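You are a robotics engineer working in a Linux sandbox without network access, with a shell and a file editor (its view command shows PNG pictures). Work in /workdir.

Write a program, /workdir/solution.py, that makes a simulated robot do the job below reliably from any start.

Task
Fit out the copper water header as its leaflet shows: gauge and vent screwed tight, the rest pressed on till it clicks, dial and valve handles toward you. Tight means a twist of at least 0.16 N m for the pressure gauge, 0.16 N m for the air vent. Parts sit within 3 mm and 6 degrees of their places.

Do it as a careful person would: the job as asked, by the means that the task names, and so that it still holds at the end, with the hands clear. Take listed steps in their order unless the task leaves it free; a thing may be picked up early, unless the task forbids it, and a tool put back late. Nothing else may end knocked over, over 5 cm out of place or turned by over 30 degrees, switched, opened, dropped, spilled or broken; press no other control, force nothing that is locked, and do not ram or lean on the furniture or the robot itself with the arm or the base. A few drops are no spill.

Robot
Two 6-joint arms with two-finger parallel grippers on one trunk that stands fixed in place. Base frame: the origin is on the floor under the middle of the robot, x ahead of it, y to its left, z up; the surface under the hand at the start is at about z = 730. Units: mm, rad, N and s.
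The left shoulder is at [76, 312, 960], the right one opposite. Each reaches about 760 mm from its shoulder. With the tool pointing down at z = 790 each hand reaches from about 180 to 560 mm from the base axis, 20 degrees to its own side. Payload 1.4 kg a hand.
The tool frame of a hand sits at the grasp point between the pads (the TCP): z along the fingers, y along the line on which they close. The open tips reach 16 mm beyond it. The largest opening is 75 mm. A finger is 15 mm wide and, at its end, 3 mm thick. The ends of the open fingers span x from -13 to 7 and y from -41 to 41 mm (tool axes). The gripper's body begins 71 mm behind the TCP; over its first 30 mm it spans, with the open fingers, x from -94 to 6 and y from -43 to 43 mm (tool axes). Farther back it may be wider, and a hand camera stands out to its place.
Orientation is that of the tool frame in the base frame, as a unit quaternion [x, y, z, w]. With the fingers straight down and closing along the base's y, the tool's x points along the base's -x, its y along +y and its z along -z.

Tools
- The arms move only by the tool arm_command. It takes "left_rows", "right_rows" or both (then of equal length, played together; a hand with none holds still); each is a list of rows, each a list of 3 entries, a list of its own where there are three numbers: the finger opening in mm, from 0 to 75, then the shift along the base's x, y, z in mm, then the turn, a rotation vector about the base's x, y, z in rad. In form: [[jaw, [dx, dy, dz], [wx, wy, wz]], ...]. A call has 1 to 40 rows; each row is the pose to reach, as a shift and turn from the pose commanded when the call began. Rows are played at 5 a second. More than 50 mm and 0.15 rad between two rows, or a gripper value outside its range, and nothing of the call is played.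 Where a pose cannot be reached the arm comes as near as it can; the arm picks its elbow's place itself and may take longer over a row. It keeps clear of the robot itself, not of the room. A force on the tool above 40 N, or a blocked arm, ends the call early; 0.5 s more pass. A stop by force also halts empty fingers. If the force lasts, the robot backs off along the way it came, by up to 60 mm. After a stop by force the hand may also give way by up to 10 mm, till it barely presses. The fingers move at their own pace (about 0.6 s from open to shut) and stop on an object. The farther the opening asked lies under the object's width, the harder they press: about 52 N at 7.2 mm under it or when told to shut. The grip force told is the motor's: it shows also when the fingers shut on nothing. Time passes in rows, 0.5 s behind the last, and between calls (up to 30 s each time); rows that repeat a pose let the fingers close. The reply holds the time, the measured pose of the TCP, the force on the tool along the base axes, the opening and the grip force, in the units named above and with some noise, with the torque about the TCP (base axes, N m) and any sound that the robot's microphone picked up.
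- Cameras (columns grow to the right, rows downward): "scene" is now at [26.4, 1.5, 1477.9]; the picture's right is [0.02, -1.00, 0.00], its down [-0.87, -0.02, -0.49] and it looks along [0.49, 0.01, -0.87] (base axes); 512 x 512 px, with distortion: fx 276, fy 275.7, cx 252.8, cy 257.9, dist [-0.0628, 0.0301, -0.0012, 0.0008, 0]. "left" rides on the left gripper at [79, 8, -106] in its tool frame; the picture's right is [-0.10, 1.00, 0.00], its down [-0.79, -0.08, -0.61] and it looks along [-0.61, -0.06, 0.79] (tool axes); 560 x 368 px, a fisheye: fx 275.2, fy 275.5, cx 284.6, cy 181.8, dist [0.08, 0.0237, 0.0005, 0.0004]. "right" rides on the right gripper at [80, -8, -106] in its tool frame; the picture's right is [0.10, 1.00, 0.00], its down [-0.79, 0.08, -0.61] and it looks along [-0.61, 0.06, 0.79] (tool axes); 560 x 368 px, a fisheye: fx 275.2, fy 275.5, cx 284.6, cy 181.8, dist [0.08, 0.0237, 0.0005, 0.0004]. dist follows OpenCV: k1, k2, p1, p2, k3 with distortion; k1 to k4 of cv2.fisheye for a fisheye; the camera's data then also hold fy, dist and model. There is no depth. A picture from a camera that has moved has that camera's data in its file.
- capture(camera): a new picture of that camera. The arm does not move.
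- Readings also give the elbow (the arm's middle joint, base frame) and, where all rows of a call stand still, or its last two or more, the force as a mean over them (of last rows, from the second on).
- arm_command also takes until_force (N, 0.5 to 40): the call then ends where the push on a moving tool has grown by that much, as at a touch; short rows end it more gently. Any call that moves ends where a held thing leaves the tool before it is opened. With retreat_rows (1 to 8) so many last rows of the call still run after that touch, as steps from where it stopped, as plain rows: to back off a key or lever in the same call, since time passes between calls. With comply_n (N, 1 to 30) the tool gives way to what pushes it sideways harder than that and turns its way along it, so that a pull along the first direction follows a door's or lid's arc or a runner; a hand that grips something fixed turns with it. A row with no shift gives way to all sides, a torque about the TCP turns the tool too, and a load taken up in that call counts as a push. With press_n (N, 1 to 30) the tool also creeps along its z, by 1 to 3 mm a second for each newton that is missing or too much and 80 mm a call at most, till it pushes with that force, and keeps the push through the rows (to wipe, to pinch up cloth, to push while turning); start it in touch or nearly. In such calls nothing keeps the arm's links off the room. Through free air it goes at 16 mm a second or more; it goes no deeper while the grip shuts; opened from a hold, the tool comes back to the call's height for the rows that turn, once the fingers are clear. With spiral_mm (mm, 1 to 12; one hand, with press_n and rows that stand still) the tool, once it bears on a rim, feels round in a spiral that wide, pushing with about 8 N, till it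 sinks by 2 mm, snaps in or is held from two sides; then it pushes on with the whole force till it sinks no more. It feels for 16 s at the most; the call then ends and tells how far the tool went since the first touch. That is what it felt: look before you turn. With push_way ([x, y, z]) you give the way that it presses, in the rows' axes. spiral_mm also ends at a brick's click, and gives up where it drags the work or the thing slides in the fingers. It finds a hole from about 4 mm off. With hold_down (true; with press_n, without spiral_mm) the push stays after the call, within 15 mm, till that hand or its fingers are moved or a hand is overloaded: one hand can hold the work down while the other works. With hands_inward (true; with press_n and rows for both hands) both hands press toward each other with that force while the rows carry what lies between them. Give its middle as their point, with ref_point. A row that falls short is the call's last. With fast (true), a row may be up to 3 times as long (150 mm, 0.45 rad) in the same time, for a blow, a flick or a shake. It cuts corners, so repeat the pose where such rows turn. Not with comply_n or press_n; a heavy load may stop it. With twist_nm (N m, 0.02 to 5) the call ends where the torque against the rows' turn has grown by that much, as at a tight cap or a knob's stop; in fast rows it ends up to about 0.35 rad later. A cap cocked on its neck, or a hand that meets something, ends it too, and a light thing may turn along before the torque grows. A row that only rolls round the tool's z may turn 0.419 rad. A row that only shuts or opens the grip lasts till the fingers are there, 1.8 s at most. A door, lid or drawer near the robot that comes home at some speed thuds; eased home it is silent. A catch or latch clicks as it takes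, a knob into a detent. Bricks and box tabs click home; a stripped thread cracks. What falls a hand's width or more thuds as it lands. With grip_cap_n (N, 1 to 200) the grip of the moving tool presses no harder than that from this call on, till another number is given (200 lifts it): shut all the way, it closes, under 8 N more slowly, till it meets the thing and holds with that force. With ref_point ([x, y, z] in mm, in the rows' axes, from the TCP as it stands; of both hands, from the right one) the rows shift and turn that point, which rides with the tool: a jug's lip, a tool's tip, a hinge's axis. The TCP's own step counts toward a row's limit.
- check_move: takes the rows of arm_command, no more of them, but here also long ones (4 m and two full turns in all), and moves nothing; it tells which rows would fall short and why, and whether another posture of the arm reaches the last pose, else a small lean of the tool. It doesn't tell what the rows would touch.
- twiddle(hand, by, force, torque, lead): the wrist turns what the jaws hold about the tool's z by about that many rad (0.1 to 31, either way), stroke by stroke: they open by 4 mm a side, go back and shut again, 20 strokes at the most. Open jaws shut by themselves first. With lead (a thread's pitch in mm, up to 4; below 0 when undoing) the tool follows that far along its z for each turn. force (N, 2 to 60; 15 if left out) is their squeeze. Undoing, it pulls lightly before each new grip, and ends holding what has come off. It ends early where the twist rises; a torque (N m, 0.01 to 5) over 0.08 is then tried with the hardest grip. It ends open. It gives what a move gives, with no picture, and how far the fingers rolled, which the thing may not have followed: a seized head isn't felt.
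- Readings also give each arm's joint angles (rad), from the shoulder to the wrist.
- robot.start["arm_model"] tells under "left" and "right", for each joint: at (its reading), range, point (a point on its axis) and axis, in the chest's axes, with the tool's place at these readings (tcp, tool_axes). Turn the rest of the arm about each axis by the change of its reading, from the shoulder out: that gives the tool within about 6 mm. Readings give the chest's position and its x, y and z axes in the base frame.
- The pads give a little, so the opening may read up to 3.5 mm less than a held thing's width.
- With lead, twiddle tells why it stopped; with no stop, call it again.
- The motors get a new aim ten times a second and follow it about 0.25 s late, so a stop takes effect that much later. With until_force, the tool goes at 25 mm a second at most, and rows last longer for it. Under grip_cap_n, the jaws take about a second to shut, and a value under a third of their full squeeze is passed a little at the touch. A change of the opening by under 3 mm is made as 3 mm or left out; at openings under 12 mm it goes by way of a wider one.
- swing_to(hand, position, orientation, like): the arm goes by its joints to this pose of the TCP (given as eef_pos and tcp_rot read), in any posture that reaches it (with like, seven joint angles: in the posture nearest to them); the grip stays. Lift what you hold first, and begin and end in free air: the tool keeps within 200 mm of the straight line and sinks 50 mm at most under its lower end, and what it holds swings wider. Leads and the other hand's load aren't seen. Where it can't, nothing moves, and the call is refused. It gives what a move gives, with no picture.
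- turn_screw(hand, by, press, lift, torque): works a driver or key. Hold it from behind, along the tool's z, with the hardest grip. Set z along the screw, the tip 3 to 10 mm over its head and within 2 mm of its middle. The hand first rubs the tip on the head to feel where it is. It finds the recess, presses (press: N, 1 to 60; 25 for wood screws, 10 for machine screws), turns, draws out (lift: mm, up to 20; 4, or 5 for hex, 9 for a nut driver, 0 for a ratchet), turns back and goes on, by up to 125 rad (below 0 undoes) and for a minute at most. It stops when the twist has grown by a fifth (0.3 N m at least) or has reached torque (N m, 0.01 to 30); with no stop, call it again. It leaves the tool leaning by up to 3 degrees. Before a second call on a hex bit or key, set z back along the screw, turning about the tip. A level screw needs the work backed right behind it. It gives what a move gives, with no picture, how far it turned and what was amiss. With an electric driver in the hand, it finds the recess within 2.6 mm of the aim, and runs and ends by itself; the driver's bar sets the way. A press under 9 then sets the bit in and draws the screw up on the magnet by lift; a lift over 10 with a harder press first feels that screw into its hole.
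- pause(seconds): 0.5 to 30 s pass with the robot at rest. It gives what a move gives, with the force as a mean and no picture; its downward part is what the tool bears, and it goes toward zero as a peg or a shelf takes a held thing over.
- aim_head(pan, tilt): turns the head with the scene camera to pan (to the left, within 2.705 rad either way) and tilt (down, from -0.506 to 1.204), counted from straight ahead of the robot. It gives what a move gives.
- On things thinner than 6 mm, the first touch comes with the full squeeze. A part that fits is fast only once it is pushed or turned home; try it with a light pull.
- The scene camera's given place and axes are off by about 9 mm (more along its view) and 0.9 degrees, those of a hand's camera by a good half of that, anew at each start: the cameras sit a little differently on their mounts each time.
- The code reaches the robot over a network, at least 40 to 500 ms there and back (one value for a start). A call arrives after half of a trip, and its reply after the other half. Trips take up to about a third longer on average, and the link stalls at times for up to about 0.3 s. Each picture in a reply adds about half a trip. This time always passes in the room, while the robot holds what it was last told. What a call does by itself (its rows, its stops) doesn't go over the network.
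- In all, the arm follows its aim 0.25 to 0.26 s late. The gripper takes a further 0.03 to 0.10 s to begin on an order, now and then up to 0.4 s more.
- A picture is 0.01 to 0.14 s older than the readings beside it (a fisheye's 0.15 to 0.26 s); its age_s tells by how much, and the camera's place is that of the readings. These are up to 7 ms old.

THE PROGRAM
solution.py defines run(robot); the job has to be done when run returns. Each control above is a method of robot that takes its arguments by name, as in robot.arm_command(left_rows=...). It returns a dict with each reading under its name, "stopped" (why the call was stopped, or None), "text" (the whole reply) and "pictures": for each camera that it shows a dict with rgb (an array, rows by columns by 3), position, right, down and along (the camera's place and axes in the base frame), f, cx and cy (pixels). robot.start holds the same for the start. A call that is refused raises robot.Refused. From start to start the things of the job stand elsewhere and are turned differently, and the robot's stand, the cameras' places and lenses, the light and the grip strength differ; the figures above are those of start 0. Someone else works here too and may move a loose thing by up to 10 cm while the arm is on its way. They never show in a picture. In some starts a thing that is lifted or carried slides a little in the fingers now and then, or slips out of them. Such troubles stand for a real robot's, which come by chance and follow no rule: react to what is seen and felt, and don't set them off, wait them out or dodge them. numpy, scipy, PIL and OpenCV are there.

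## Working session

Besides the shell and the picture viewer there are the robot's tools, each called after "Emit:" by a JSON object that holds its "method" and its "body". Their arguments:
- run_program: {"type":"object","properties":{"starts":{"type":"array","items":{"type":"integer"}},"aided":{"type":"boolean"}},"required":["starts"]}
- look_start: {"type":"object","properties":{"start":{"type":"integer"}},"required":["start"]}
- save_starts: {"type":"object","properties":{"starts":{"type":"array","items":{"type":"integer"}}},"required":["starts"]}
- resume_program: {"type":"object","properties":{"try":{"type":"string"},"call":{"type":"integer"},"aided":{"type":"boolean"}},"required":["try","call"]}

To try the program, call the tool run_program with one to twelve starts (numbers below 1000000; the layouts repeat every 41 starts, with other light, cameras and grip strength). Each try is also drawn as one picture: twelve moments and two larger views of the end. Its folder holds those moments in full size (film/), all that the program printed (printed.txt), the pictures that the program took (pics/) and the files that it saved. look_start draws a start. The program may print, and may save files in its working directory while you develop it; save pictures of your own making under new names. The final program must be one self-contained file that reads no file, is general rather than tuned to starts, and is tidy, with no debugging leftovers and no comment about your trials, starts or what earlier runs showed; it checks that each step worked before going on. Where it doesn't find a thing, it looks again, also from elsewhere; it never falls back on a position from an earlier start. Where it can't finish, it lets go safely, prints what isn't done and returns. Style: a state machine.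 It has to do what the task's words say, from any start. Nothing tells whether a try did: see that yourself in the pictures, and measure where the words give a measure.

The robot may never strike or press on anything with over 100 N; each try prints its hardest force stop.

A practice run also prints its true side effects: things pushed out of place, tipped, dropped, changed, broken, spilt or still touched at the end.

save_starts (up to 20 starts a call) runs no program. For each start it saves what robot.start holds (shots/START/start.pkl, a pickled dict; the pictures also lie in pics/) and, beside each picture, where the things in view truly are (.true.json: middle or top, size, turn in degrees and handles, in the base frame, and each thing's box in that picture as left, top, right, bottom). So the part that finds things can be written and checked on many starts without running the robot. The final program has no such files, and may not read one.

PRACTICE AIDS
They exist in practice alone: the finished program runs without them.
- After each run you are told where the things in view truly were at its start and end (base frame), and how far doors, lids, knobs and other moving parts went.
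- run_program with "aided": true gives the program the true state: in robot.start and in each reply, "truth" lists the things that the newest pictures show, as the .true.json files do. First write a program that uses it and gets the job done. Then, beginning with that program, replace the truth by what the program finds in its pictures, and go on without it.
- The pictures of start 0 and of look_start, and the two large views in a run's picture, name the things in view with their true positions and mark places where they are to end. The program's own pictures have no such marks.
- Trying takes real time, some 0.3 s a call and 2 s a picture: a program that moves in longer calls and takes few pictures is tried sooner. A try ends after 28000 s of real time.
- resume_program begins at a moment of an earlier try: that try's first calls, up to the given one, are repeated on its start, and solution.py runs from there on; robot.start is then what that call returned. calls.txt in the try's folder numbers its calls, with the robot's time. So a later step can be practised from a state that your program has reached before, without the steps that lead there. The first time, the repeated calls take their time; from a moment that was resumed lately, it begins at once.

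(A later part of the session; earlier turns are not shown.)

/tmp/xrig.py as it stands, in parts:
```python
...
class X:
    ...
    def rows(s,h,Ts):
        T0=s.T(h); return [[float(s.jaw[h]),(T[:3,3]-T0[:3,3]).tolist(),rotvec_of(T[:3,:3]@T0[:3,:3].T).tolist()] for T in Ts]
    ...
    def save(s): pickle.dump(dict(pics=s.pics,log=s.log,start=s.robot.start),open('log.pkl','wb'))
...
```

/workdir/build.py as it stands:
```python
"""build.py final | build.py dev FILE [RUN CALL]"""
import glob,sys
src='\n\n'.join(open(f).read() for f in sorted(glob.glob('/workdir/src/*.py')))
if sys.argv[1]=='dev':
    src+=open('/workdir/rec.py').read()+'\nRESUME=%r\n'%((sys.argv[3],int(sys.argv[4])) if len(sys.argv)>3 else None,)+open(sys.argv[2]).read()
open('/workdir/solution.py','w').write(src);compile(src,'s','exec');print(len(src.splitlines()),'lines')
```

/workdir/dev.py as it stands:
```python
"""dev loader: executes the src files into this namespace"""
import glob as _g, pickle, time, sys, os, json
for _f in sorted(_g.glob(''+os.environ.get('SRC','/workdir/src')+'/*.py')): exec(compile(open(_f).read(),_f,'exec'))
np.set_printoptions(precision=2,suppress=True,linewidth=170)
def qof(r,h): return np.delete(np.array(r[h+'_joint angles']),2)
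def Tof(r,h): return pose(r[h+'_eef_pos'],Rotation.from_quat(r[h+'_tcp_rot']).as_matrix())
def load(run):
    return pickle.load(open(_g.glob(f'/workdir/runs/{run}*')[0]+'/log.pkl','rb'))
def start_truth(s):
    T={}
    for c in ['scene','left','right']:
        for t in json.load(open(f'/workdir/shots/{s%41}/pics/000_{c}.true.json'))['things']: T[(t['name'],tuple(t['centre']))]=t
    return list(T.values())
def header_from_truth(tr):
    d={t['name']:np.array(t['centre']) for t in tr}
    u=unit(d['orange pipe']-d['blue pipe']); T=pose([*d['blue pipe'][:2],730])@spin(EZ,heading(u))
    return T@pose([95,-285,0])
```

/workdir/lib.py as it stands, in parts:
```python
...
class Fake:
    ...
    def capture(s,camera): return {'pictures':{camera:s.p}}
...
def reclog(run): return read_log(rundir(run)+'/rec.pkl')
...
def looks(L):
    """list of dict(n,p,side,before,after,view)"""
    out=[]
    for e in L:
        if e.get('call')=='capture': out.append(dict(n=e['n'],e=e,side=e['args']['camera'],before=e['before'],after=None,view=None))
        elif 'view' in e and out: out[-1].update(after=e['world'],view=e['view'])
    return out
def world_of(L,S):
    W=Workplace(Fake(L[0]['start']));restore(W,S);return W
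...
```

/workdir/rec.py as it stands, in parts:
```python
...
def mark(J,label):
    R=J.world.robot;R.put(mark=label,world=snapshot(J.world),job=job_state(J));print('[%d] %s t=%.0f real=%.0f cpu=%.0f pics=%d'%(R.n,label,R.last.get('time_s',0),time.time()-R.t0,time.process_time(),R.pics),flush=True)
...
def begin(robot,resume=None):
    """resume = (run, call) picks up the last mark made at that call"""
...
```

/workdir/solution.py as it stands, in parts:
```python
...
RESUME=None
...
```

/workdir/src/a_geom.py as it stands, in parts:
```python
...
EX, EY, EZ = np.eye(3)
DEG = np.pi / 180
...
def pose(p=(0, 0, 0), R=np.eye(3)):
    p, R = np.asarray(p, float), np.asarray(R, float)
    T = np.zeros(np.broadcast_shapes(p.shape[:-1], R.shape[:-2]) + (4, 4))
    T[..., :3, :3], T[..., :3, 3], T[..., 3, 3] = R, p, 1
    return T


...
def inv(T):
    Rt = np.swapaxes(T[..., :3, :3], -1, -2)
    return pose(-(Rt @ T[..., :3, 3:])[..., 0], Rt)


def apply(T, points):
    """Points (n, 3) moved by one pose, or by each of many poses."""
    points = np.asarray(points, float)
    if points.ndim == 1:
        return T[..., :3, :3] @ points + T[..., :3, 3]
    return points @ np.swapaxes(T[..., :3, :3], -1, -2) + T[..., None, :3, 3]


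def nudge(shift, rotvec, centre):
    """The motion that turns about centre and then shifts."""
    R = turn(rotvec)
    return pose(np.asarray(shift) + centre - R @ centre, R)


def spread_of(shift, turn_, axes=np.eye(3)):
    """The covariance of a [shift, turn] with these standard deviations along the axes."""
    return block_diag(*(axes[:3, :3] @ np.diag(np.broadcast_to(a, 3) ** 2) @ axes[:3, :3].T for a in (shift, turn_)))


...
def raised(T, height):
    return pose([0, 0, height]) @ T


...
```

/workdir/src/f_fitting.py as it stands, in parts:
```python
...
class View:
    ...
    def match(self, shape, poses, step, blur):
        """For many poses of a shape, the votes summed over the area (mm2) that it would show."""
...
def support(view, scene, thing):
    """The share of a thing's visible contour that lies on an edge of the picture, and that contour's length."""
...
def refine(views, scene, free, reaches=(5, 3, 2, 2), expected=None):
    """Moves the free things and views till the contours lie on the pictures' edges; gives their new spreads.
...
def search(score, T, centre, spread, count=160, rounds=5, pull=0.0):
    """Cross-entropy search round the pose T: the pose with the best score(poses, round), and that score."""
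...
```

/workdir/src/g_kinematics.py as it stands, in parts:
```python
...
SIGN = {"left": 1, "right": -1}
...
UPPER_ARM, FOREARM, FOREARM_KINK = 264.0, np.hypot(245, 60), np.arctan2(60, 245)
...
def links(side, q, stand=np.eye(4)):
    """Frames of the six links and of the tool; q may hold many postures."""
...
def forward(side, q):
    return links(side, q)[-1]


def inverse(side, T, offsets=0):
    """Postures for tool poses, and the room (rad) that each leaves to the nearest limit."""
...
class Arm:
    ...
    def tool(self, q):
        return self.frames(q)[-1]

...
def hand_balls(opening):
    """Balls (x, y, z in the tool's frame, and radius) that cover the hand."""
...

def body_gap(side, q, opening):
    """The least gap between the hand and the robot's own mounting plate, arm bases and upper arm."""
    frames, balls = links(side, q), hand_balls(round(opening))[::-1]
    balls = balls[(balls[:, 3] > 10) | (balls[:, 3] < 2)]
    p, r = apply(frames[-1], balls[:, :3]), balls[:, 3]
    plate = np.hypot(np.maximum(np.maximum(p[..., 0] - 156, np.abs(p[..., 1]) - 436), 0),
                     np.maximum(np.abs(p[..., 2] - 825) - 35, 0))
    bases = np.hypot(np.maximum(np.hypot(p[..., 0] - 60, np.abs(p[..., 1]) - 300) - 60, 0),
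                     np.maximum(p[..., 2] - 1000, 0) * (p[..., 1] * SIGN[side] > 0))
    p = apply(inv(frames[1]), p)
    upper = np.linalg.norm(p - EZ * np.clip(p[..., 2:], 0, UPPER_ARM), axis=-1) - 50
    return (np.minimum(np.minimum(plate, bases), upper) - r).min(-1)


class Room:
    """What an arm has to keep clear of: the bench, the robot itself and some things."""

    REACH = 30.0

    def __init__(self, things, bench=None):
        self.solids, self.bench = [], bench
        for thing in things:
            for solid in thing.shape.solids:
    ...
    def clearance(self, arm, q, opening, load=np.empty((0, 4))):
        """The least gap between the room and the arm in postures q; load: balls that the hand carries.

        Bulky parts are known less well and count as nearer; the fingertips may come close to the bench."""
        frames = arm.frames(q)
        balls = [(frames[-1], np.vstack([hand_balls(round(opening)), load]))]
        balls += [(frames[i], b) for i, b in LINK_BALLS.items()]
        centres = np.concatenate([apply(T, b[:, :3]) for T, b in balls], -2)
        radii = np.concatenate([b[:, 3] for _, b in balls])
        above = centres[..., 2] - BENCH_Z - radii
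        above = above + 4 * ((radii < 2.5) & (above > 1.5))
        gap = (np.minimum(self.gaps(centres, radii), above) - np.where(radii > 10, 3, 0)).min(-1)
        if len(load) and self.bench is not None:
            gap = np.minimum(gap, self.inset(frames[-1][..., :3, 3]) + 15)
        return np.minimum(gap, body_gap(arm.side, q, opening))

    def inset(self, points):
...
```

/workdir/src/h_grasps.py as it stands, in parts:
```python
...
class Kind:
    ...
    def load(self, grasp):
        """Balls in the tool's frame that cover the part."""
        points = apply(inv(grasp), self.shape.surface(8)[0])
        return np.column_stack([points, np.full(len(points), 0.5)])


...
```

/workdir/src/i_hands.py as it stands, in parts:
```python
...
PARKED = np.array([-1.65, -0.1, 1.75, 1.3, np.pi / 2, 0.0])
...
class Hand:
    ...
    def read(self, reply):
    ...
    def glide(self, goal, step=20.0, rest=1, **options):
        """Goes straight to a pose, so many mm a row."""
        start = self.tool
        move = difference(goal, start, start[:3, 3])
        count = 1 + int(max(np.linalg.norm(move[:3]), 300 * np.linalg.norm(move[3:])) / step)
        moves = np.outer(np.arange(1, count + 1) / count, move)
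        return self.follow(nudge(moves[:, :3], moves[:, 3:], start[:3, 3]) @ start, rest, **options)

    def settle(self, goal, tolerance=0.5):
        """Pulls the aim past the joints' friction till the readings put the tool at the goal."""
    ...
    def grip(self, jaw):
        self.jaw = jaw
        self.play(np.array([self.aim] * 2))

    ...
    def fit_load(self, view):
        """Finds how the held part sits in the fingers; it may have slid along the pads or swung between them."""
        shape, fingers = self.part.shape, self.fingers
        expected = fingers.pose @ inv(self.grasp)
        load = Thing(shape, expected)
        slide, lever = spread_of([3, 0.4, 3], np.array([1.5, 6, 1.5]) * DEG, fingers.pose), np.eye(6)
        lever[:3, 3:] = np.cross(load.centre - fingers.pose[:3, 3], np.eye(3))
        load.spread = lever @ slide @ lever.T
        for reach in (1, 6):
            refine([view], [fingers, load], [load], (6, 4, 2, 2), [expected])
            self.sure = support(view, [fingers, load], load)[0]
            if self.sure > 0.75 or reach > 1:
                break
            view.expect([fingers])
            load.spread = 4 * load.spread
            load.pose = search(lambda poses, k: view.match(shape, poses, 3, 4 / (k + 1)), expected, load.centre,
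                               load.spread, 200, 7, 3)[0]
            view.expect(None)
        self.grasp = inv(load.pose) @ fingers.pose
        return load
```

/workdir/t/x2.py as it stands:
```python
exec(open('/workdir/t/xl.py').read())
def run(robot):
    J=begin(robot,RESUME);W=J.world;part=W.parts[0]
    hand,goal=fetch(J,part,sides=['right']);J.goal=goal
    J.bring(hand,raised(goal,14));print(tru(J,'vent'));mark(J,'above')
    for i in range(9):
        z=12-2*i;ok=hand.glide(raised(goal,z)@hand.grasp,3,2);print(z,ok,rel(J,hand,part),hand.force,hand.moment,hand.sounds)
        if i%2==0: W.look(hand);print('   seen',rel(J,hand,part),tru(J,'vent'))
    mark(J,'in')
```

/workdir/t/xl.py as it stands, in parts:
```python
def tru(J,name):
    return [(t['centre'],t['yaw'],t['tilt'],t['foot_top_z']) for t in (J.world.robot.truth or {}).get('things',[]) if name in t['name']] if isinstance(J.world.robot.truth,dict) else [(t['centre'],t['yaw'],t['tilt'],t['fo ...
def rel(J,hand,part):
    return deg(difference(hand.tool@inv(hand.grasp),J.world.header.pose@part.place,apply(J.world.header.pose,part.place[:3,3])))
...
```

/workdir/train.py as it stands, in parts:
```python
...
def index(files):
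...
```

```bash
cd /workdir; cat > t/d.py <<'E'
from lib import *
import re
D=pickle.load(open('runs/019_start30/body.pkl','rb'));rows=[];b=hand_balls(45)
for qs,t in D:
    if t is None: k=len(qs)-1;why='none'
    else: k=int(re.match(r'row (\d+)',t).group(1))-1;why='body' if 'body' in t else t[-80:]
    if k<13: why='early '+why
    q=qs[k];p=apply(forward('right',q),b[:,:3]);g=np.hypot(np.maximum(np.maximum(p[:,0]-156,np.abs(p[:,1])-436),0),np.maximum(np.abs(p[:,2]-825)-35,0))-b[:,3];i=g.argmin()
    rows.append((float(body_gap('right',q,45)),why,b[i],p[i],g[i],k))
from collections import Counter
print(Counter(r[1] for r in rows))
G=np.array([r[0] for r in rows if r[1]=='body']);print(np.percentile(G,[0,5,25,50,75,90,97,100]))
for r in sorted(rows,key=lambda r:-r[0])[:45]: print('%.0f'%r[0],r[1][:12],r[2],r[3].round(),'%.0f'%r[4],r[5])
for name,f in dict(cam=lambda b:b[0]>70,fing=lambda b:b[3]<8,rail=lambda b:b[2]==-64,body=lambda b:b[2]==-80,motor=lambda b:b[3]==34).items():
    G=[r[4] for r in rows if r[1]=='body' and f(r[2]) and abs(r[0]-r[4])<3]; print(name,len(G),np.percentile(G,[0,25,50,75,100]) if G else '')
E
./py t/d.py
```

```text
Counter({'body': 185, 'none': 48, 'early  short by 9.0 mm and 0.07 rad; no clear posture reaches the last pose from here)': 4, 'early hort by 11.0 mm and 0.105 rad; no clear posture reaches the last pose from here)': 3, 'early short by 6.0 mm and 0.052 rad; no clear posture reaches the last pose from here)': 3, 'early hort by 14.0 mm and 0.035 rad; no clear posture reaches the last pose from here)': 2, 'early ; short by 3.0 mm and 0.0 rad; no clear posture reaches the last pose from here)': 2, 'early hort by 14.0 mm and 0.052 rad; no clear posture reaches the last pose from here)': 2, 'early hort by 10.0 mm and 0.087 rad; no clear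 posture reaches the last pose from here)': 2, 'early ; it does with the tool turned by [0.052, 0.262, 0.017] rad about the base axes)': 2, 'early short by 5.0 mm and 0.017 rad; no clear posture reaches the last pose from here)': 2, 'early short by 5.0 mm and 0.052 rad; no clear posture reaches the last pose from here)': 2, 'early hort by 16.0 mm and 0.105 rad; no clear posture reaches the last pose from here)': 2, 'early short by 4.0 mm and 0.017 rad; no clear posture reaches the last pose from here)': 2, 'early short by 8.0 mm and 0.017 rad; no clear posture reaches the last pose from here)': 2, 'early ; it does with the tool turned by [0.192, 0.175, 0.035] rad about the base axes)': 1, 'early hort by 22.0 mm and 0.122 rad; no clear posture reaches the last pose from here)': 1, 'early hort by 31.0 mm and 0.279 rad; no clear posture reaches the last pose from here)': 1, 'early e; it does with the tool turned by [0.489, 0.175, 0.07] rad about the base axes)': 1, 'early short by 11.0 mm and 0.14 rad; no clear posture reaches the last pose from here)': 1, 'early  short by 4.0 mm and 0.07 rad; no clear posture reaches the last pose from here)': 1, 'early short by 14.0 mm and 0.07 rad; no clear posture reaches the last pose from here)': 1, 'early short by 5.0 mm and 0.035 rad; no clear posture reaches the last pose from here)': 1, 'early e; it does with the tool turned by [0.367, 0.349, 0.14] rad about the base axes)': 1, 'early short by 3.0 mm and 0.105 rad; no clear posture reaches the last pose from here)': 1, 'early ; it does with the tool turned by [0.314, 0.332, 0.244] rad about the base axes)': 1, 'early  it does with the tool turned by [0.209, 0.471, -0.052] rad about the base axes)': 1, 'early ; short by 5.0 mm and 0.0 rad; no clear posture reaches the last pose from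 here)': 1, 'early short by 9.0 mm and 0.017 rad; no clear posture reaches the last pose from here)': 1, 'early short by 13.0 mm and 0.07 rad; another posture of the arm reaches the last pose)': 1, 'early it does with the tool turned by [-0.105, 0.244, -0.035] rad about the base axes)': 1, 'early hort by 12.0 mm and 0.122 rad; no clear posture reaches the last pose from here)': 1, 'early  short by 7.0 mm and 0.07 rad; no clear posture reaches the last pose from here)': 1, 'early hort by 11.0 mm and 0.157 rad; no clear posture reaches the last pose from here)': 1, 'early hort by 26.0 mm and 0.087 rad; no clear posture reaches the last pose from here)': 1, 'early short by 6.0 mm and 0.035 rad; no clear posture reaches the last pose from here)': 1, 'early ; it does with the tool turned by [0.349, 0.244, 0.297] rad about the base axes)': 1, 'early hort by 17.0 mm and 0.017 rad; no clear posture reaches the last pose from here)': 1, 'early short by 4.0 mm and 0.035 rad; no clear posture reaches the last pose from here)': 1, 'early  it does with the tool turned by [0.157, -0.052, 0.209] rad about the base axes)': 1, 'early short by 25.0 mm and 0.14 rad; no clear posture reaches the last pose from here)': 1, 'early  it does with the tool turned by [0.209, -0.175, 0.017] rad about the base axes)': 1, 'early short by 9.0 mm and 0.087 rad; no clear posture reaches the last pose from here)': 1, 'early  short by 32.0 mm and 0.0 rad; no clear posture reaches the last pose from here)': 1, 'early ; it does with the tool turned by [0.209, 0.017, 0.157] rad about the base axes)': 1, 'early hort by 17.0 mm and 0.052 rad; no clear posture reaches the last pose from here)': 1, 'early e; it does with the tool turned by [0.07, -0.244, 0.07] rad about the base axes)': 1, 'early hort by 20.0 mm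 and 0.227 rad; no clear posture reaches the last pose from here)': 1, 'early hort by 13.0 mm and 0.017 rad; no clear posture reaches the last pose from here)': 1, 'early ; it does with the tool turned by [0.297, 0.401, 0.175] rad about the base axes)': 1, 'early hort by 20.0 mm and 0.209 rad; no clear posture reaches the last pose from here)': 1, 'early  it does with the tool turned by [0.436, -0.017, 0.279] rad about the base axes)': 1, 'early e; it does with the tool turned by [0.14, 0.227, 0.035] rad about the base axes)': 1, 'early ; it does with the tool turned by [0.105, 0.122, 0.192] rad about the base axes)': 1, 'early ; it does with the tool turned by [0.122, 0.436, 0.262] rad about the base axes)': 1, 'early ; it does with the tool turned by [0.052, 0.244, -0.07] rad about the base axes)': 1, 'early hort by 23.0 mm and 0.244 rad; no clear posture reaches the last pose from here)': 1, 'early short by 7.0 mm and 0.052 rad; no clear posture reaches the last pose from here)': 1, 'early  it does with the tool turned by [0.157, -0.454, 0.209] rad about the base axes)': 1, 'early hort by 25.0 mm and 0.105 rad; no clear posture reaches the last pose from here)': 1, 'early hort by 16.0 mm and 0.017 rad; no clear posture reaches the last pose from here)': 1, 'early ; it does with the tool turned by [0.227, 0.367, 0.314] rad about the base axes)': 1, 'early hort by 13.0 mm and 0.175 rad; no clear posture reaches the last pose from here)': 1, 'early short by 9.0 mm and 0.105 rad; no clear posture reaches the last pose from here)': 1, 'early short by 16.0 mm and 0.07 rad; another posture of the arm reaches the last pose)': 1, 'early short by 9.0 mm and 0.035 rad; no clear posture reaches the last pose from here)': 1, 'early  it does with the tool turned by [0.017, -0.524,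 0.052] rad about the base axes)': 1, 'early short by 24.0 mm and 0.14 rad; no clear posture reaches the last pose from here)': 1, 'early  it does with the tool turned by [0.314, -0.332, 0.262] rad about the base axes)': 1, 'early  it does with the tool turned by [0.017, 0.506, -0.105] rad about the base axes)': 1, 'early hort by 17.0 mm and 0.105 rad; no clear posture reaches the last pose from here)': 1, 'early short by 8.0 mm and 0.122 rad; no clear posture reaches the last pose from here)': 1, 'early  short by 16.0 mm and 0.0 rad; another posture of the arm reaches the last pose)': 1, ' short by 32.0 mm and 0.0 rad; no clear posture reaches the last pose from here)': 1, 'early hort by 10.0 mm and 0.192 rad; no clear posture reaches the last pose from here)': 1, 'early hort by 18.0 mm and 0.017 rad; no clear posture reaches the last pose from here)': 1, 'early e; it does with the tool turned by [0.209, 0.14, 0.087] rad about the base axes)': 1, 'early hort by 12.0 mm and 0.052 rad; no clear posture reaches the last pose from here)': 1, 'early ; it does with the tool turned by [0.192, 0.436, 0.209] rad about the base axes)': 1, 'early it does with the tool turned by [-0.175, 0.087, -0.175] rad about the base axes)': 1, 'early hort by 24.0 mm and 0.244 rad; no clear posture reaches the last pose from here)': 1, 'early ; it does with the tool turned by [0.087, 0.244, 0.052] rad about the base axes)': 1})
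[-15.28  -6.18   1.66  14.59  19.03  21.01  24.91  30.91]
179 early ; it d [-84.   34.5 -64.   13. ] [342. -11. 945.] 191 5
178 early ; shor [  85.   -8. -116.   20.] [ 251.  -16. 1034.] 178 5
177 early hort b [-12.32  24.9    3.     2.4 ] [329. -33. 906.] 177 6
175 early e; it  [  85.   -8. -116.   20.] [ 285.    6. 1006.] 175 6
173 early short  [  0.3  38.8 -52.    7. ] [325.  43. 913.] 170 7
171 early hort b [  0.3  38.8 -52.    7. ] [329. -78. 944.] 185 5
168 early e; it  [  85.   -8. -116.   20.] [ 272.  -22. 1009.] 168 6
168 early ; shor [  5.9 -23.9  14.    1.4] [309. -56. 941.] 171 4
166 early ; it d [-12.32  24.9    3.     2.4 ] [317.  -2. 909.] 166 7
163 early  it do [  85.    8. -116.   20.] [ 288.  -20. 1028.] 193 4
162 early short  [  85.    8. -116.   20.] [ 302. -107.  990.] 175 5
160 early short  [-7.42 24.4   9.    1.9 ] [ 323. -107.  932.] 179 6
160 early it doe [-84.   34.5 -64.   13. ] [340. -19. 906.] 176 6
159 early ; shor [  85.   -8. -116.   20.] [ 221.  -44. 1027.] 159 5
158 early short  [  85.    8. -116.   20.] [ 208.  -31. 1038.] 166 5
158 early ; it d [  85.    8. -116.   20.] [ 277.  -64. 1008.] 171 4
158 early ; it d [-84.   34.5 -64.   13. ] [296.  32. 958.] 158 8
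158 early hort b [ 5.9 23.9 14.   1.4] [278.  -2. 965.] 159 5
156 early  it do [-7.42 24.4   9.    1.9 ] [ 303. -126.  918.] 156 8
156 early short  [  5.9 -23.9  14.    1.4] [311. -57. 940.] 173 4
156 early short  [  85.    8. -116.   20.] [ 269. -100. 1003.] 162 5
153 early hort b [  5.9 -23.9  14.    1.4] [304. -18. 904.] 153 6
152 early ; it d [ -5.   34.5 -64.   13. ] [333. -86. 950.] 186 6
152 early  it do [  85.   -8. -116.   20.] [279. -27. 981.] 152 5
152 early  it do [  85.    8. -116.   20.] [283. -18. 976.] 152 4
152 early short  [  85.   -8. -116.   20.] [ 252.  -35. 1003.] 152 6
151 early hort b [  5.9 -23.9  14.    1.4] [271. -27. 959.] 151 9
147 early short  [ 5.9 23.9 14.   1.4] [310.  12. 921.] 164 5
147 early hort b [  85.    8. -116.   20.] [ 276. -115.  976.] 147 6
146 early ; it d [  0.3  38.8 -52.    7. ] [294.  -1. 918.] 143 8
145 early hort b [  5.9 -23.9  14.    1.4] [298. -37. 937.] 160 6
145 early ; it d [  85.    8. -116.   20.] [281. -74. 967.] 145 6
143 early short  [ -5.   34.5 -64.   13. ] [307. -92. 895.] 143 8
142 early  it do [  85.    8. -116.   20.] [280. -69. 965.] 142 6
141 early short  [  5.9 -23.9  14.    1.4] [297. 151. 881.] 141 9
140 early short  [  5.9 -23.9  14.    1.4] [291. -25. 903.] 140 7
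139 early e; it  [  85.    8. -116.   20.] [ 281. -104.  959.] 139 8
138 early hort b [ 5.9 23.9 14.   1.4] [290.  42. 897.] 138 8
137 early hort b [  2.3   35.69 -37.     5.  ] [328. -73. 948.] 188 4
137 early  it do [ 5.9 23.9 14.   1.4] [305. -60. 940.] 167 4
137 early ; it d [  85.   -8. -116.   20.] [301. -25. 919.] 137 10
136 early short  [  5.9 -23.9  14.    1.4] [285. -14. 906.] 136 7
135 early hort b [  2.3   35.69 -37.     5.  ] [290. -40. 882.] 131 10
134 early ; it d [  85.    8. -116.   20.] [ 264. -118.  970.] 134 8
134 early  it do [  85.    8. -116.   20.] [287. -49. 940.] 134 7
cam 39 [-14.03  -4.94  -0.81   1.66  12.66]
fing 68 [-1.9   8.57 15.23 16.79 20.24]
rail 33 [-1.27 15.88 19.1  20.22 22.15]
body 11 [12.04 12.68 16.75 18.94 20.37]
motor 3 [ 2.21  2.76  3.31 11.55 19.78]
```

```bash
cd /workdir; cat > t/d.py <<'E'
from lib import *
import re
from collections import Counter
D=pickle.load(open('runs/019_start30/body.pkl','rb'));C=Counter()
print(pickle.load(open('shots/30/start.pkl','rb'))['left_eef_pos'])
for qs,t in D:
    if t:
        k=int(re.match(r'row (\d+)',t).group(1))-1;C[(k<13,re.search(r'\(row \d+: ([^;]*)',t).group(1))]+=1
print(C)
# fit: finger side -> what shape explains the body boundary
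b=hand_balls(45);X=[]
for qs,t in D:
    if t and 'body' in t:
        k=int(re.match(r'row (\d+)',t).group(1))-1
        if k>=13:
            p=apply(forward('right',qs[k]),b[:,:3]);g=np.hypot(np.maximum(np.maximum(p[:,0]-156,np.abs(p[:,1])-436),0),np.maximum(np.abs(p[:,2]-825)-35,0))-b[:,3];i=g.argmin()
            X.append((g[i],body_gap('right',qs[k],45),*b[i],*p[i]))
X=np.array(X);X=X[np.argsort(-X[:,1])];print(X[:14].round(0));f=X[X[:,5]<8];print(f[np.argsort(f[:,8])][::3].round(0))
E
./py t/d.py
```

```text
[259.8, 84.3, 1003.6]
Counter({(False, "the arm would meet the robot's body"): 185, (True, 'the arm would meet the other arm'): 96, (False, 'the arm would meet the other arm'): 1})
[[  19.   31.  -29.  -26.  -25.    4.  178. -435.  868.]
 [  13.   28.  -22.   26.  -14.    4.  173. -165.  864.]
 [  18.   28.  -22.   26.  -14.    4.  177. -230.  866.]
 [   8.   27.  -22.   26.  -14.    4.  166. -167.  867.]
 [  14.   26.    3.   32.  -25.    4.  174. -405.  865.]
 [  15.   26.    2.   36.  -37.    5.  169.  -81.  875.]
 [  13.   24.    2.  -36.  -37.    5.  169. -251.  871.]
 [  16.   24.  -22.   26.  -14.    4.  173. -246.  871.]
 [  18.   23.    2.   36.  -37.    5.  179. -161.  856.]
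 [  17.   23.    3.  -32.  -25.    4.  174. -181.  871.]
 [  16.   23.    3.  -32.  -25.    4.  175. -325.  866.]
 [  22.   22.  -84.   34.  -64.   13.  191. -275.  859.]
 [  20.   22.    0.   39.  -52.    7.  183. -438.  807.]
 [  21.   21.   -5.  -34.  -64.   13.  190. -221.  838.]]
[[  17.   20.    0.  -39.  -52.    7.  180. -401.  797.]
 [  18.   18.    6.   24.   14.    1.  176. -399.  802.]
 [  15.   15.    6.  -24.   14.    1.  172. -267.  806.]
 [  17.   17.    6.   24.   14.    1.  174. -121.  808.]
 [  11.   11.    6.  -24.   14.    1.  169. -250.  812.]
 [  11.   11.    6.   24.   14.    1.  169. -360.  829.]
 [   8.    9.    0.  -39.  -52.    7.  171. -155.  839.]
 [  18.   19.    0.  -39.  -52.    7.  181. -283.  843.]
 [  10.   10.    6.   24.   14.    1.  168. -327.  847.]
 [   9.   17.    3.   32.  -25.    4.  169. -449.  852.]
 [   7.    9.    3.  -32.  -25.    4.  167. -107.  853.]
 [  17.   17.    6.   24.   14.    1.  174. -308.  855.]
 [  18.   23.    2.   36.  -37.    5.  179. -161.  856.]
 [  -2.   -2.    5.   24.    9.    2.  151. -432.  858.]
 [  -1.   -1.   -3.   24.   14.    1.  155. -254.  859.]
 [  16.   18.    3.  -32.  -25.    4.  176.  -75.  860.]
 [  -1.   -1.    6.   24.   14.    1.  125.  -66.  860.]
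 [  11.   11.    6.  -24.   14.    1.  169. -291.  861.]
 [   2.    2.    6.   24.   14.    1.  159. -433.  861.]
 [   9.    9.    5.  -24.    9.    2.  167.  -71.  861.]
 [   1.    1.    6.   24.   14.    1.  148. -213.  862.]
 [  15.   17.  -12.  -25.    3.    2.  174. -422.  863.]
 [  17.   -4.    3.  -27.  -14.    4.  177. -415.  864.]
 [  17.   21.    0.  -39.  -52.    7.  179. -408.  864.]
 [  10.   13.  -12.   25.    3.    2.  168.  -83.  864.]
 [  14.   26.    3.   32.  -25.    4.  174. -405.  865.]
 [   2.    6.    4.  -26.   -5.    3.  158. -111.  865.]
 [  18.   28.  -22.   26.  -14.    4.  177. -230.  866.]
 [   8.   27.  -22.   26.  -14.    4.  166. -167.  867.]
 [  12.   -8.    0.  -39.  -52.    7.  173. -423.  868.]
 [  17.   23.    3.  -32.  -25.    4.  174. -181.  871.]
 [  13.   -0.    2.   36.  -37.    5.  167. -258.  875.]
 [  26.   11.   -3.  -24.   14.    1.  147. -338.  887.]]
```

```bash
cd /workdir; python - <<'E'
p='/workdir/src/g_kinematics.py'; s=open(p).read()
a=s.index('def body_gap');b=s.index('class Room')
s=s[:a]+'''def body_gap(side, q, opening):
    """How far the hand stays outside the zone that the robot keeps free round its plate, arm bases and upper arm."""
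    frames, balls = links(side, q), hand_balls(round(opening))
    balls = balls[(balls[:, 3] > 10) | (np.arange(len(balls)) % 4 < 2)]
    p, r = apply(frames[-1], balls[:, :3]), balls[:, 3] - 10 * (balls[:, 0] > 10)
    plate = np.hypot(np.maximum(np.maximum(p[..., 0] - 178, np.abs(p[..., 1]) - 450), 0),
                     np.maximum(np.abs(p[..., 2] - 828) - 38, 0))
    bases = np.hypot(np.maximum(np.hypot(p[..., 0] - 60, np.abs(p[..., 1]) - 300) - 75, 0),
                     np.maximum(p[..., 2] - 1000, 0) * (p[..., 1] * SIGN[side] > 0))
    p = apply(inv(frames[1]), p)
    upper = np.linalg.norm(p - EZ * np.clip(p[..., 2:], 0, UPPER_ARM), axis=-1) - 60
    return (np.minimum(np.minimum(plate, bases), upper) - r).min(-1)


'''+s[b:]
s=s.replace('''        return np.minimum(gap, body_gap(arm.side, q, opening))
''','''        body = body_gap(arm.side, q, opening)
        return np.minimum(gap, body + np.clip(3 * body, 0, 10))
''')
open(p,'w').write(s)
E
cat > t/d.py <<'E'
from lib import *
import re
D=pickle.load(open('runs/019_start30/body.pkl','rb'));G=[]
for qs,t in D:
    if t and 'body' in t:
        k=int(re.match(r'row (\d+)',t).group(1))-1
        if k>=13: G.append(body_gap('right',qs[k],45))
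print(np.percentile(G,[0,5,25,50,75,90,97,100]),body_gap('left',PARKED,75))
E
./py t/d.py
python - <<'E'
p='/workdir/src/i_hands.py'; s=open(p).read()
a=s.index('        for reach in (1, 6):');b=s.index('        self.grasp = inv(load.pose)')
s=s[:a]+'''        refine([view], [fingers, load], [load], (4, 3, 2, 2), [expected])
        self.sure = support(view, [fingers, load], load)[0]
'''+s[b:]
s=s.replace("slide, lever = spread_of([3, 0.4, 3], np.array([1.5, 6, 1.5]) * DEG","slide, lever = spread_of([.6, 0.3, .6], np.array([.7, .7, .7]) * DEG")
open(p,'w').write(s)
E
./py build.py dev t/x2.py 015_start30 25
```

```text
[-25.98 -10.    -8.59  -3.11  -1.9   -1.12   0.65   5.19] 64.91849057027574
2166 lines
```

Emit:
{"method": "resume_program", "body": {"try": "015_start30", "call": 25, "aided": true}}

```text
start 30: the program ran to its end; ended at 148 s after 61 calls; force stops 0; side effects: wm vent is still touched; picture: runs/020_start30/film.png
truly, at the start (base frame, mm): red valve middle [294.0, 123.0, 741.0], turned -156.0 degrees; red pipe middle [415.0, 215.0, 781.0], turned 90.0 degrees; blue valve middle [522.0, -61.0, 741.0], turned 4.0 degrees; blue pipe middle [315.0, 215.0, 781.0], turned 90.0 degrees; white valve middle [511.0, -193.0, 741.0], turned -126.0 degrees; white pipe middle [365.0, 215.0, 781.0], turned 90.0 degrees; orange valve middle [305.0, -81.0, 741.0], turned 72.0 degrees; orange pipe middle [465.0, 215.0, 781.0], turned 90.0 degrees; stop cap middle [501.0, 38.0, 745.0], turned 157.0 degrees; stop cap middle [303.0, -293.0, 745.0], turned -104.0 degrees; pressure gauge middle [274.0, -171.0, 741.0], turned -58.0 degrees; air vent middle [327.0, -231.0, 746.0], turned 177.0 degrees; thumb nut middle [305.0, 335.0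, 737.0], turned 90.0 degrees; thumb nut middle [375.0, 335.0, 737.0], turned 90.0 degrees; red crank middle [485.0, 328.0, 745.0], turned -90.0 degrees
truly, at the end (base frame, mm): red valve middle [294.0, 123.0, 741.0], turned -156.0 degrees; red pipe middle [415.0, 215.0, 781.0], turned 90.0 degrees; blue valve middle [522.0, -61.0, 741.0], turned 4.0 degrees; blue pipe middle [315.0, 215.0, 781.0], turned 90.0 degrees; white valve middle [511.0, -193.0, 741.0], turned -126.0 degrees; white pipe middle [365.0, 215.0, 781.0], turned 90.0 degrees; orange valve middle [305.0, -81.0, 741.0], turned 72.0 degrees; orange pipe middle [465.0, 215.0, 781.0], turned 90.0 degrees; stop cap middle [501.0, 38.0, 745.0], turned 157.0 degrees; stop cap middle [303.0, -293.0, 745.0], turned -104.0 degrees; pressure gauge middle [243.0, -170.0, 741.0], turned -54.0 degrees; air vent middle [416.0, -261.0, 832.0], turned 134.0 degrees; clear cover middle [270.0, 508.0, 746.0], turned -90.0 degrees; leaflet middle [705.0, 2.0, 863.0], turned -88.0 degrees
p.int64(235)) [-0.31 -0.31 11.64  0.65 -1.18 -0.6 ]
  width 31.2 [-0.4  0.4  0.5]
held [-0.78  0.08  0.95 -0.07  0.24  0.04] 0.6033530686027614 [([325.0, -233.0, 778.0], -79.0, 90, [761.0, 795.0])]
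 down [ 2.1 -1.   5.7]
 put (np.float64(0.7313593931263914), np.int64(208)) [-4.99  1.13  0.95 -1.08 -0.28  0.09] [([315.0, -227.0, 746.0], 180.0, 90, [726.0, 766.0])]
plan air vent 2.54064477635768 right 10 75.00000000001639 31.8 True False
  approach (np.float64(0.845314761390556), np.int64(183)) [ 1.98  5.63 42.96  0.78  0.03  0.3 ]
  approach (np.float64(0.7907532561227714), np.int64(237)) [ 0.54  2.21 12.31  0.43  0.55 -0.63]
  width 30.9 [-1.5 -1.2  0.3]
held [-0.02  0.14 -0.24  0.44  0.03  0.08] 0.689489019080809 [([316.0, -227.0, 778.0], -179.0, 90, [759.0, 797.0])]
  bring [ 0.56 -1.13  0.53  0.1  -0.11 -0.23] 0.46
  bring [-0.26 -1.52  0.39 -0.1   0.05 -0.36] 0.49
  bring [ 0.42  0.82  0.05  0.53 -0.43  0.39] 0.53
  bring [ 0.3  -1.16  0.43 -0.2   0.08 -0.19] 0.50
  bring [ 0.37 -0.17 -0.3   0.24 -0.23 -0.01] 0.52
[([412.0, -261.0, 835.0], 136.0, 1, [799.0, 872.0])]
[72] above t=128 real=66 cpu=17 pics=14
12 True [ -0.26   1.    13.24   0.13   0.03 146.26] [-0.2 -1.3 -1.1] [0.01 0.   0.02] []
   seen [ -0.17  -0.27  13.38  -0.01  -0.19 146.03] [([412.0, -261.0, 835.0], 136.0, 1, [799.0, 871.0])]
10 True [  0.91  -0.02  10.48  -0.23   0.03 146.17] [0.  0.9 0.2] [ 0.03  0.03 -0.04] []
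8 True [  2.82   0.76   9.59  -1.37  -0.76 145.97] [-0.8  0.1  3.7] [-0.04  0.07  0.05] []
   seen [  3.51  -0.09  10.48  -1.63  -0.97 145.68] [([415.0, -261.0, 832.0], 136.0, 2, [795.0, 869.0])]
6 True [  2.5    0.84   9.75  -1.31  -1.29 145.97] [-0.8  0.2  5.6] [-0.01  0.07  0.05] []
4 True [  3.56  -0.51   9.22  -2.12  -0.83 145.61] [-4.3  0.6  7.4] [0.02 0.06 0.04] []
   seen [  4.33  -0.12  10.19  -2.44  -1.13 145.56] [([414.0, -260.0, 832.0], 135.0, 2, [795.0, 869.0])]
2 True [  3.8    1.54   9.74  -3.12  -1.32 145.78] [-1.  -0.8  5. ] [ 0.03 -0.03  0.05] []
0 True [  4.01  -0.33   9.2   -3.85  -1.48 145.93] [-3.7  0.7  6.3] [ 0.03  0.03 -0.02] []
   seen [  4.82  -0.03  10.56  -4.23  -1.96 145.87] [([414.0, -261.0, 832.0], 136.0, 3, [795.0, 869.0])]
-2 True [  5.04  -0.42   9.81  -4.7   -1.06 145.23] [-5.9  2.  11.7] [0.04 0.19 0.05] []
-4 True [  6.54  -1.05   9.44  -5.34  -1.62 144.9 ] [-4.8  2.  10.4] [ 0.04  0.21 -0.01] []
   seen [  7.28  -1.16  10.72  -5.64  -1.79 144.77] [([416.0, -261.0, 832.0], 134.0, 4, [794.0, 870.0])]
[86] in t=148 real=86 cpu=20 pics=19
```

```bash
cd /workdir; head -5 runs/020_start30/printed.txt; ./py - <<'E'
from lib import *
L=reclog('020')
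for k in looks(L): print(k['n'],[(t['centre']) for t in k['e']['reply']['truth'] if 'gauge' in t['name']],end='; ')
E
./py lv.py 020 3 3 72-80 c=170,90,390,330; cp v/a.png v/b.png;  ./py lv.py 020 3 3 72-80 c=170,90,390,330 p; ./py - <<'E'
from PIL import Image;import numpy as np
Image.fromarray(np.vstack([np.array(Image.open('v/b.png'))[:720],np.array(Image.open('v/a.png'))[:720]])).save('v/a.png')
E
```

```text
plan air vent 4.8426003564290285 right 15 112.49999999997279 31.8 True (array([ 327.45, -255.73,  745.98]), array([0., 1., 0.]))
  approach (np.float64(0.8920083768628703), np.int64(206)) [-7.76  3.07 43.24  0.15 -1.02 -0.17]
  approach (np.float64(0.845398560021197), np.int64(235)) [-0.31 -0.31 11.64  0.65 -1.18 -0.6 ]
  width 31.2 [-0.4  0.4  0.5]
held [-0.78  0.08  0.95 -0.07  0.24  0.04] 0.6033530686027614 [([325.0, -233.0, 778.0], -79.0, 90, [761.0, 795.0])]
27 [[274.0, -171.0, 741.0]]; 29 [[274.0, -171.0, 741.0]]; 34 [[274.0, -171.0, 741.0]]; 36 [[274.0, -171.0, 741.0]]; 44 [[274.0, -171.0, 741.0]]; 46 [[243.0, -170.0, 741.0]]; 48 [[243.0, -170.0, 741.0]]; 54 [[243.0, -170.0, 741.0]]; 56 [[243.0, -170.0, 741.0]]; 61 [[243.0, -170.0, 741.0]]; 63 [[243.0, -170.0, 741.0]]; 66 [[243.0, -170.0, 741.0]]; 69 [[243.0, -170.0, 741.0]]; 72 [[243.0, -170.0, 741.0]]; 74 [[243.0, -170.0, 741.0]]; 77 [[243.0, -170.0, 741.0]]; 80 [[243.0, -170.0, 741.0]]; 83 [[243.0, -170.0, 741.0]]; 86 [[243.0, -170.0, 741.0]]; 
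```

View /workdir/v/a.png

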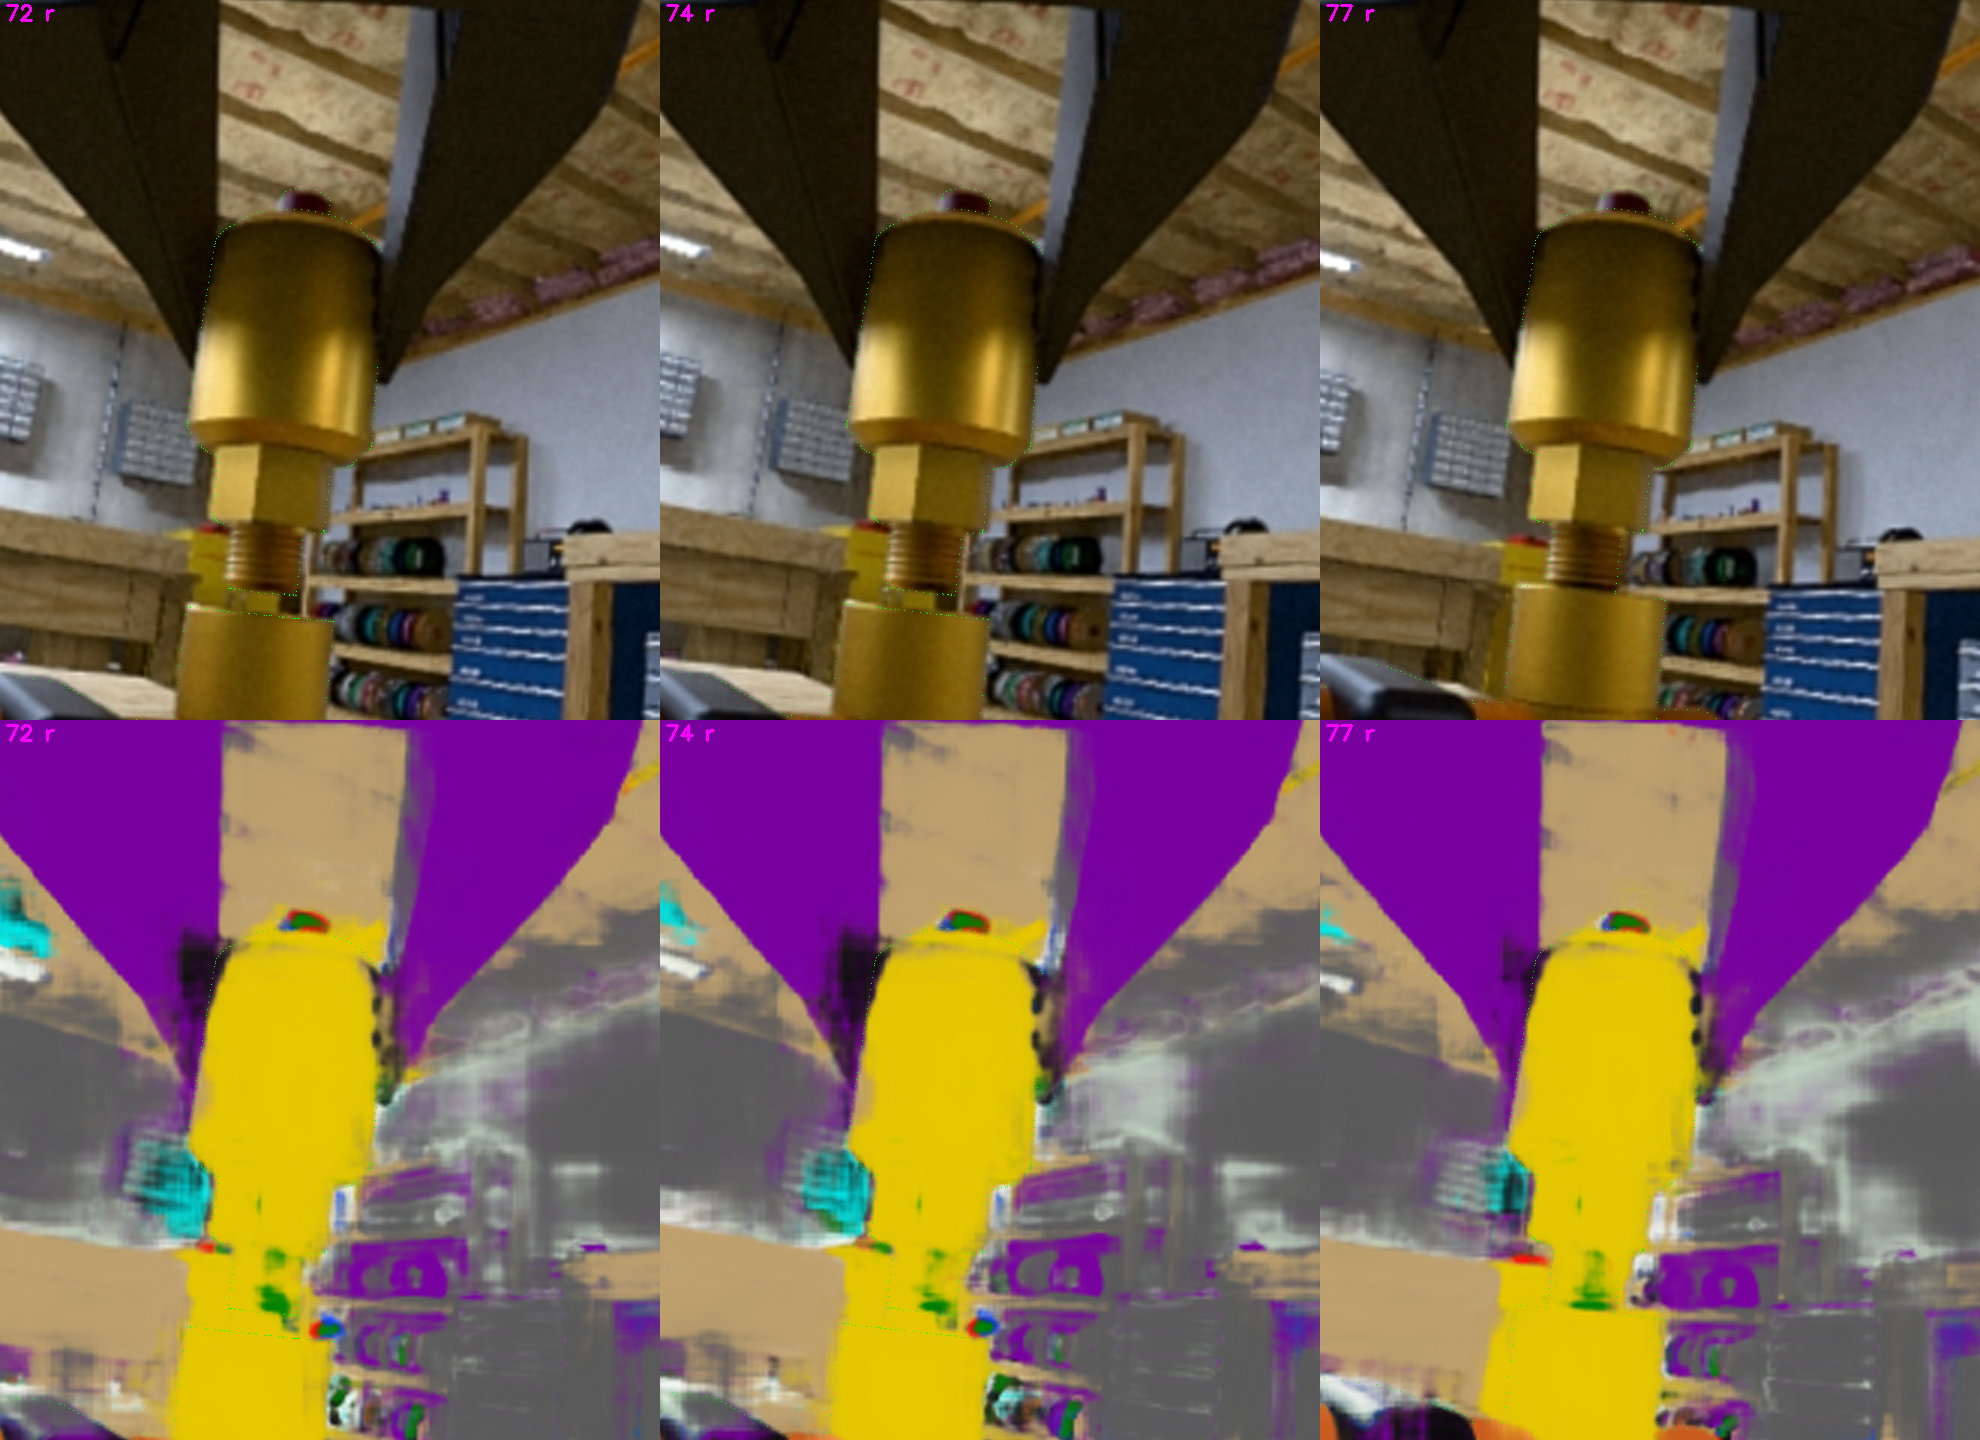

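```bash
cd /workdir; cat > t/x2.py <<'E'
exec(open('/workdir/t/xl.py').read())
def run(robot):
    J=begin(robot,RESUME);W=J.world;part=W.parts[0];hand=W.hands['right'];goal=pose([-2,1,0])@J.goal
    hand.glide(raised(goal,13)@hand.grasp,3,2);hand.settle(raised(goal,13)@hand.grasp)
    for z in (12,10,8,6,4,2,0):
        ok=hand.glide(raised(goal,z)@hand.grasp,3,2);W.robot.capture(camera='right');print(z,ok,rel(J,hand,part),hand.force,hand.moment,hand.sounds,tru(J,'vent'))
    mark(J,'in')
    hand.glide(hand.tool,3,2);hand.aim=hand.reading;hand.grip(0);hand.grip(45);W.robot.capture(camera='right');print('open',tru(J,'vent'))
    hand.part=None;hand.glide(hand.tool@pose([0,0,-50]));W.robot.capture(camera='right');print('away',tru(J,'vent'));mark(J,'away')
E
./py build.py dev t/x2.py 020_start30 72; sed -n '70,73p' runs/020_start30/calls.txt
./py - <<'E'
from lib import *
L=reclog('020');K={k['n']:k for k in looks(L)};W=world_of(L,K[44]['after']);h=W.hands['right']
e=[e for e in L if e.get('call') and e['n']==45][0];rows=e['args']['right_rows']
R=np.array([nudge(r[1],r[2],h.aim[:3,3])@h.aim for r in rows]);q=inverse('right',R)[0]
print(Room([W.parts[1]]).clearance(h.arm,q,45).round(), (h.arm.tool(q)[:,:3,3]-W.parts[1].centre).round())
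E
```

```text
2166 lines
70 127.3 s arm_command
71 128.4 s arm_command
72 128.5 s capture
73 130.3 s arm_command
[27. 27. 27. 27. 27. 27. 27. 27. 27. 27. 27.] [[  32.  -68.   58.]
 [  29.  -75.   62.]
 [  27.  -82.   69.]
 [  26.  -89.   77.]
 [  25.  -96.   86.]
 [  25. -101.   97.]
 [  30.  -82.   85.]
 [  33.  -63.   71.]
 [  33.  -43.   57.]
 [  33.  -43.   57.]
 [  33.  -43.   57.]]
```

Emit:
{"method": "resume_program", "body": {"try": "020_start30", "call": 72, "aided": true}}

```text
start 30: the program ran to its end; ended at 154 s after 22 calls; force stops 0; side effects: none; picture: runs/021_start30/film.png
truly, at the start (base frame, mm): red valve middle [294.0, 123.0, 741.0], turned -156.0 degrees; red pipe middle [415.0, 215.0, 781.0], turned 90.0 degrees; blue valve middle [522.0, -61.0, 741.0], turned 4.0 degrees; blue pipe middle [315.0, 215.0, 781.0], turned 90.0 degrees; white valve middle [511.0, -193.0, 741.0], turned -126.0 degrees; white pipe middle [365.0, 215.0, 781.0], turned 90.0 degrees; orange valve middle [305.0, -81.0, 741.0], turned 72.0 degrees; orange pipe middle [465.0, 215.0, 781.0], turned 90.0 degrees; stop cap middle [501.0, 38.0, 745.0], turned 157.0 degrees; stop cap middle [303.0, -293.0, 745.0], turned -104.0 degrees; pressure gauge middle [274.0, -171.0, 741.0], turned -58.0 degrees; air vent middle [327.0, -231.0, 746.0], turned 177.0 degrees; thumb nut middle [305.0, 335.0, 737.0], turned 90.0 degrees; thumb nut middle [375.0, 335.0, 737.0], turned 90.0 degrees; red crank middle [485.0, 328.0, 745.0], turned -90.0 degrees
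truly, at the end (base frame, mm): red valve middle [294.0, 123.0, 741.0], turned -156.0 degrees; red pipe middle [415.0, 215.0, 781.0], turned 90.0 degrees; blue valve middle [522.0, -61.0, 741.0], turned 4.0 degrees; blue pipe middle [315.0, 215.0, 781.0], turned 90.0 degrees; white valve middle [511.0, -193.0, 741.0], turned -126.0 degrees; white pipe middle [365.0, 215.0, 781.0], turned 90.0 degrees; orange valve middle [305.0, -81.0, 741.0], turned 72.0 degrees; orange pipe middle [465.0, 215.0, 781.0], turned 90.0 degrees; stop cap middle [501.0, 38.0, 745.0], turned 157.0 degrees; stop cap middle [303.0, -293.0, 745.0], turned -104.0 degrees; pressure gauge middle [243.0, -170.0, 741.0], turned -54.0 degrees; air vent middle [410.0, -260.0, 827.0], turned 135.0 degrees; clear cover middle [270.0, 508.0, 746.0], turned -90.0 degrees; leaflet middle [705.0, 2.0, 863.0], turned -88.0 degrees
12 True [ -2.04   0.52  11.29   0.2    0.11 146.46] [-0.2  0.5  1.1] [ 0.01  0.   -0.02] [] [([410.0, -260.0, 833.0], 136.0, 1, [797.0, 870.0])]
10 True [ -2.76   1.48   8.77   0.02   0.23 146.51] [-0.6 -0.6  0.5] [-0.03  0.03  0.  ] [] [([410.0, -261.0, 831.0], 136.0, 1, [794.0, 867.0])]
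8 True [ -1.82   1.88   8.79   0.08  -0.01 145.96] [-0.1 -1.3 -1.4] [0.03 0.01 0.01] [] [([410.0, -260.0, 831.0], 135.0, 1, [794.0, 867.0])]
6 True [ -1.88   0.88   7.53  -0.37  -0.38 145.92] [-1.7  0.4  2.9] [0.02 0.17 0.05] [] [([410.0, -260.0, 830.0], 136.0, 1, [794.0, 866.0])]
4 True [ -0.83  -0.53   7.02  -1.     0.23 145.99] [-6.9  4.1  7.1] [0.05 0.37 0.01] [] [([411.0, -260.0, 830.0], 136.0, 1, [794.0, 866.0])]
2 True [  0.95  -0.44   6.74  -2.26  -0.61 145.4 ] [-8.   0.9  7.9] [0.05 0.29 0.  ] [] [([411.0, -261.0, 830.0], 135.0, 1, [794.0, 866.0])]
0 True [  1.27  -0.64   6.22  -2.11  -0.7  145.34] [-7.4  3.  10.7] [-0.01  0.32 -0.08] [] [([411.0, -261.0, 830.0], 135.0, 1, [794.0, 866.0])]
[88] in t=148 real=25 cpu=7 pics=7
open [([410.0, -260.0, 827.0], 135.0, 0, [791.0, 863.0])]
away [([410.0, -260.0, 827.0], 135.0, 0, [791.0, 863.0])]
[94] away t=154 real=30 cpu=7 pics=9
```

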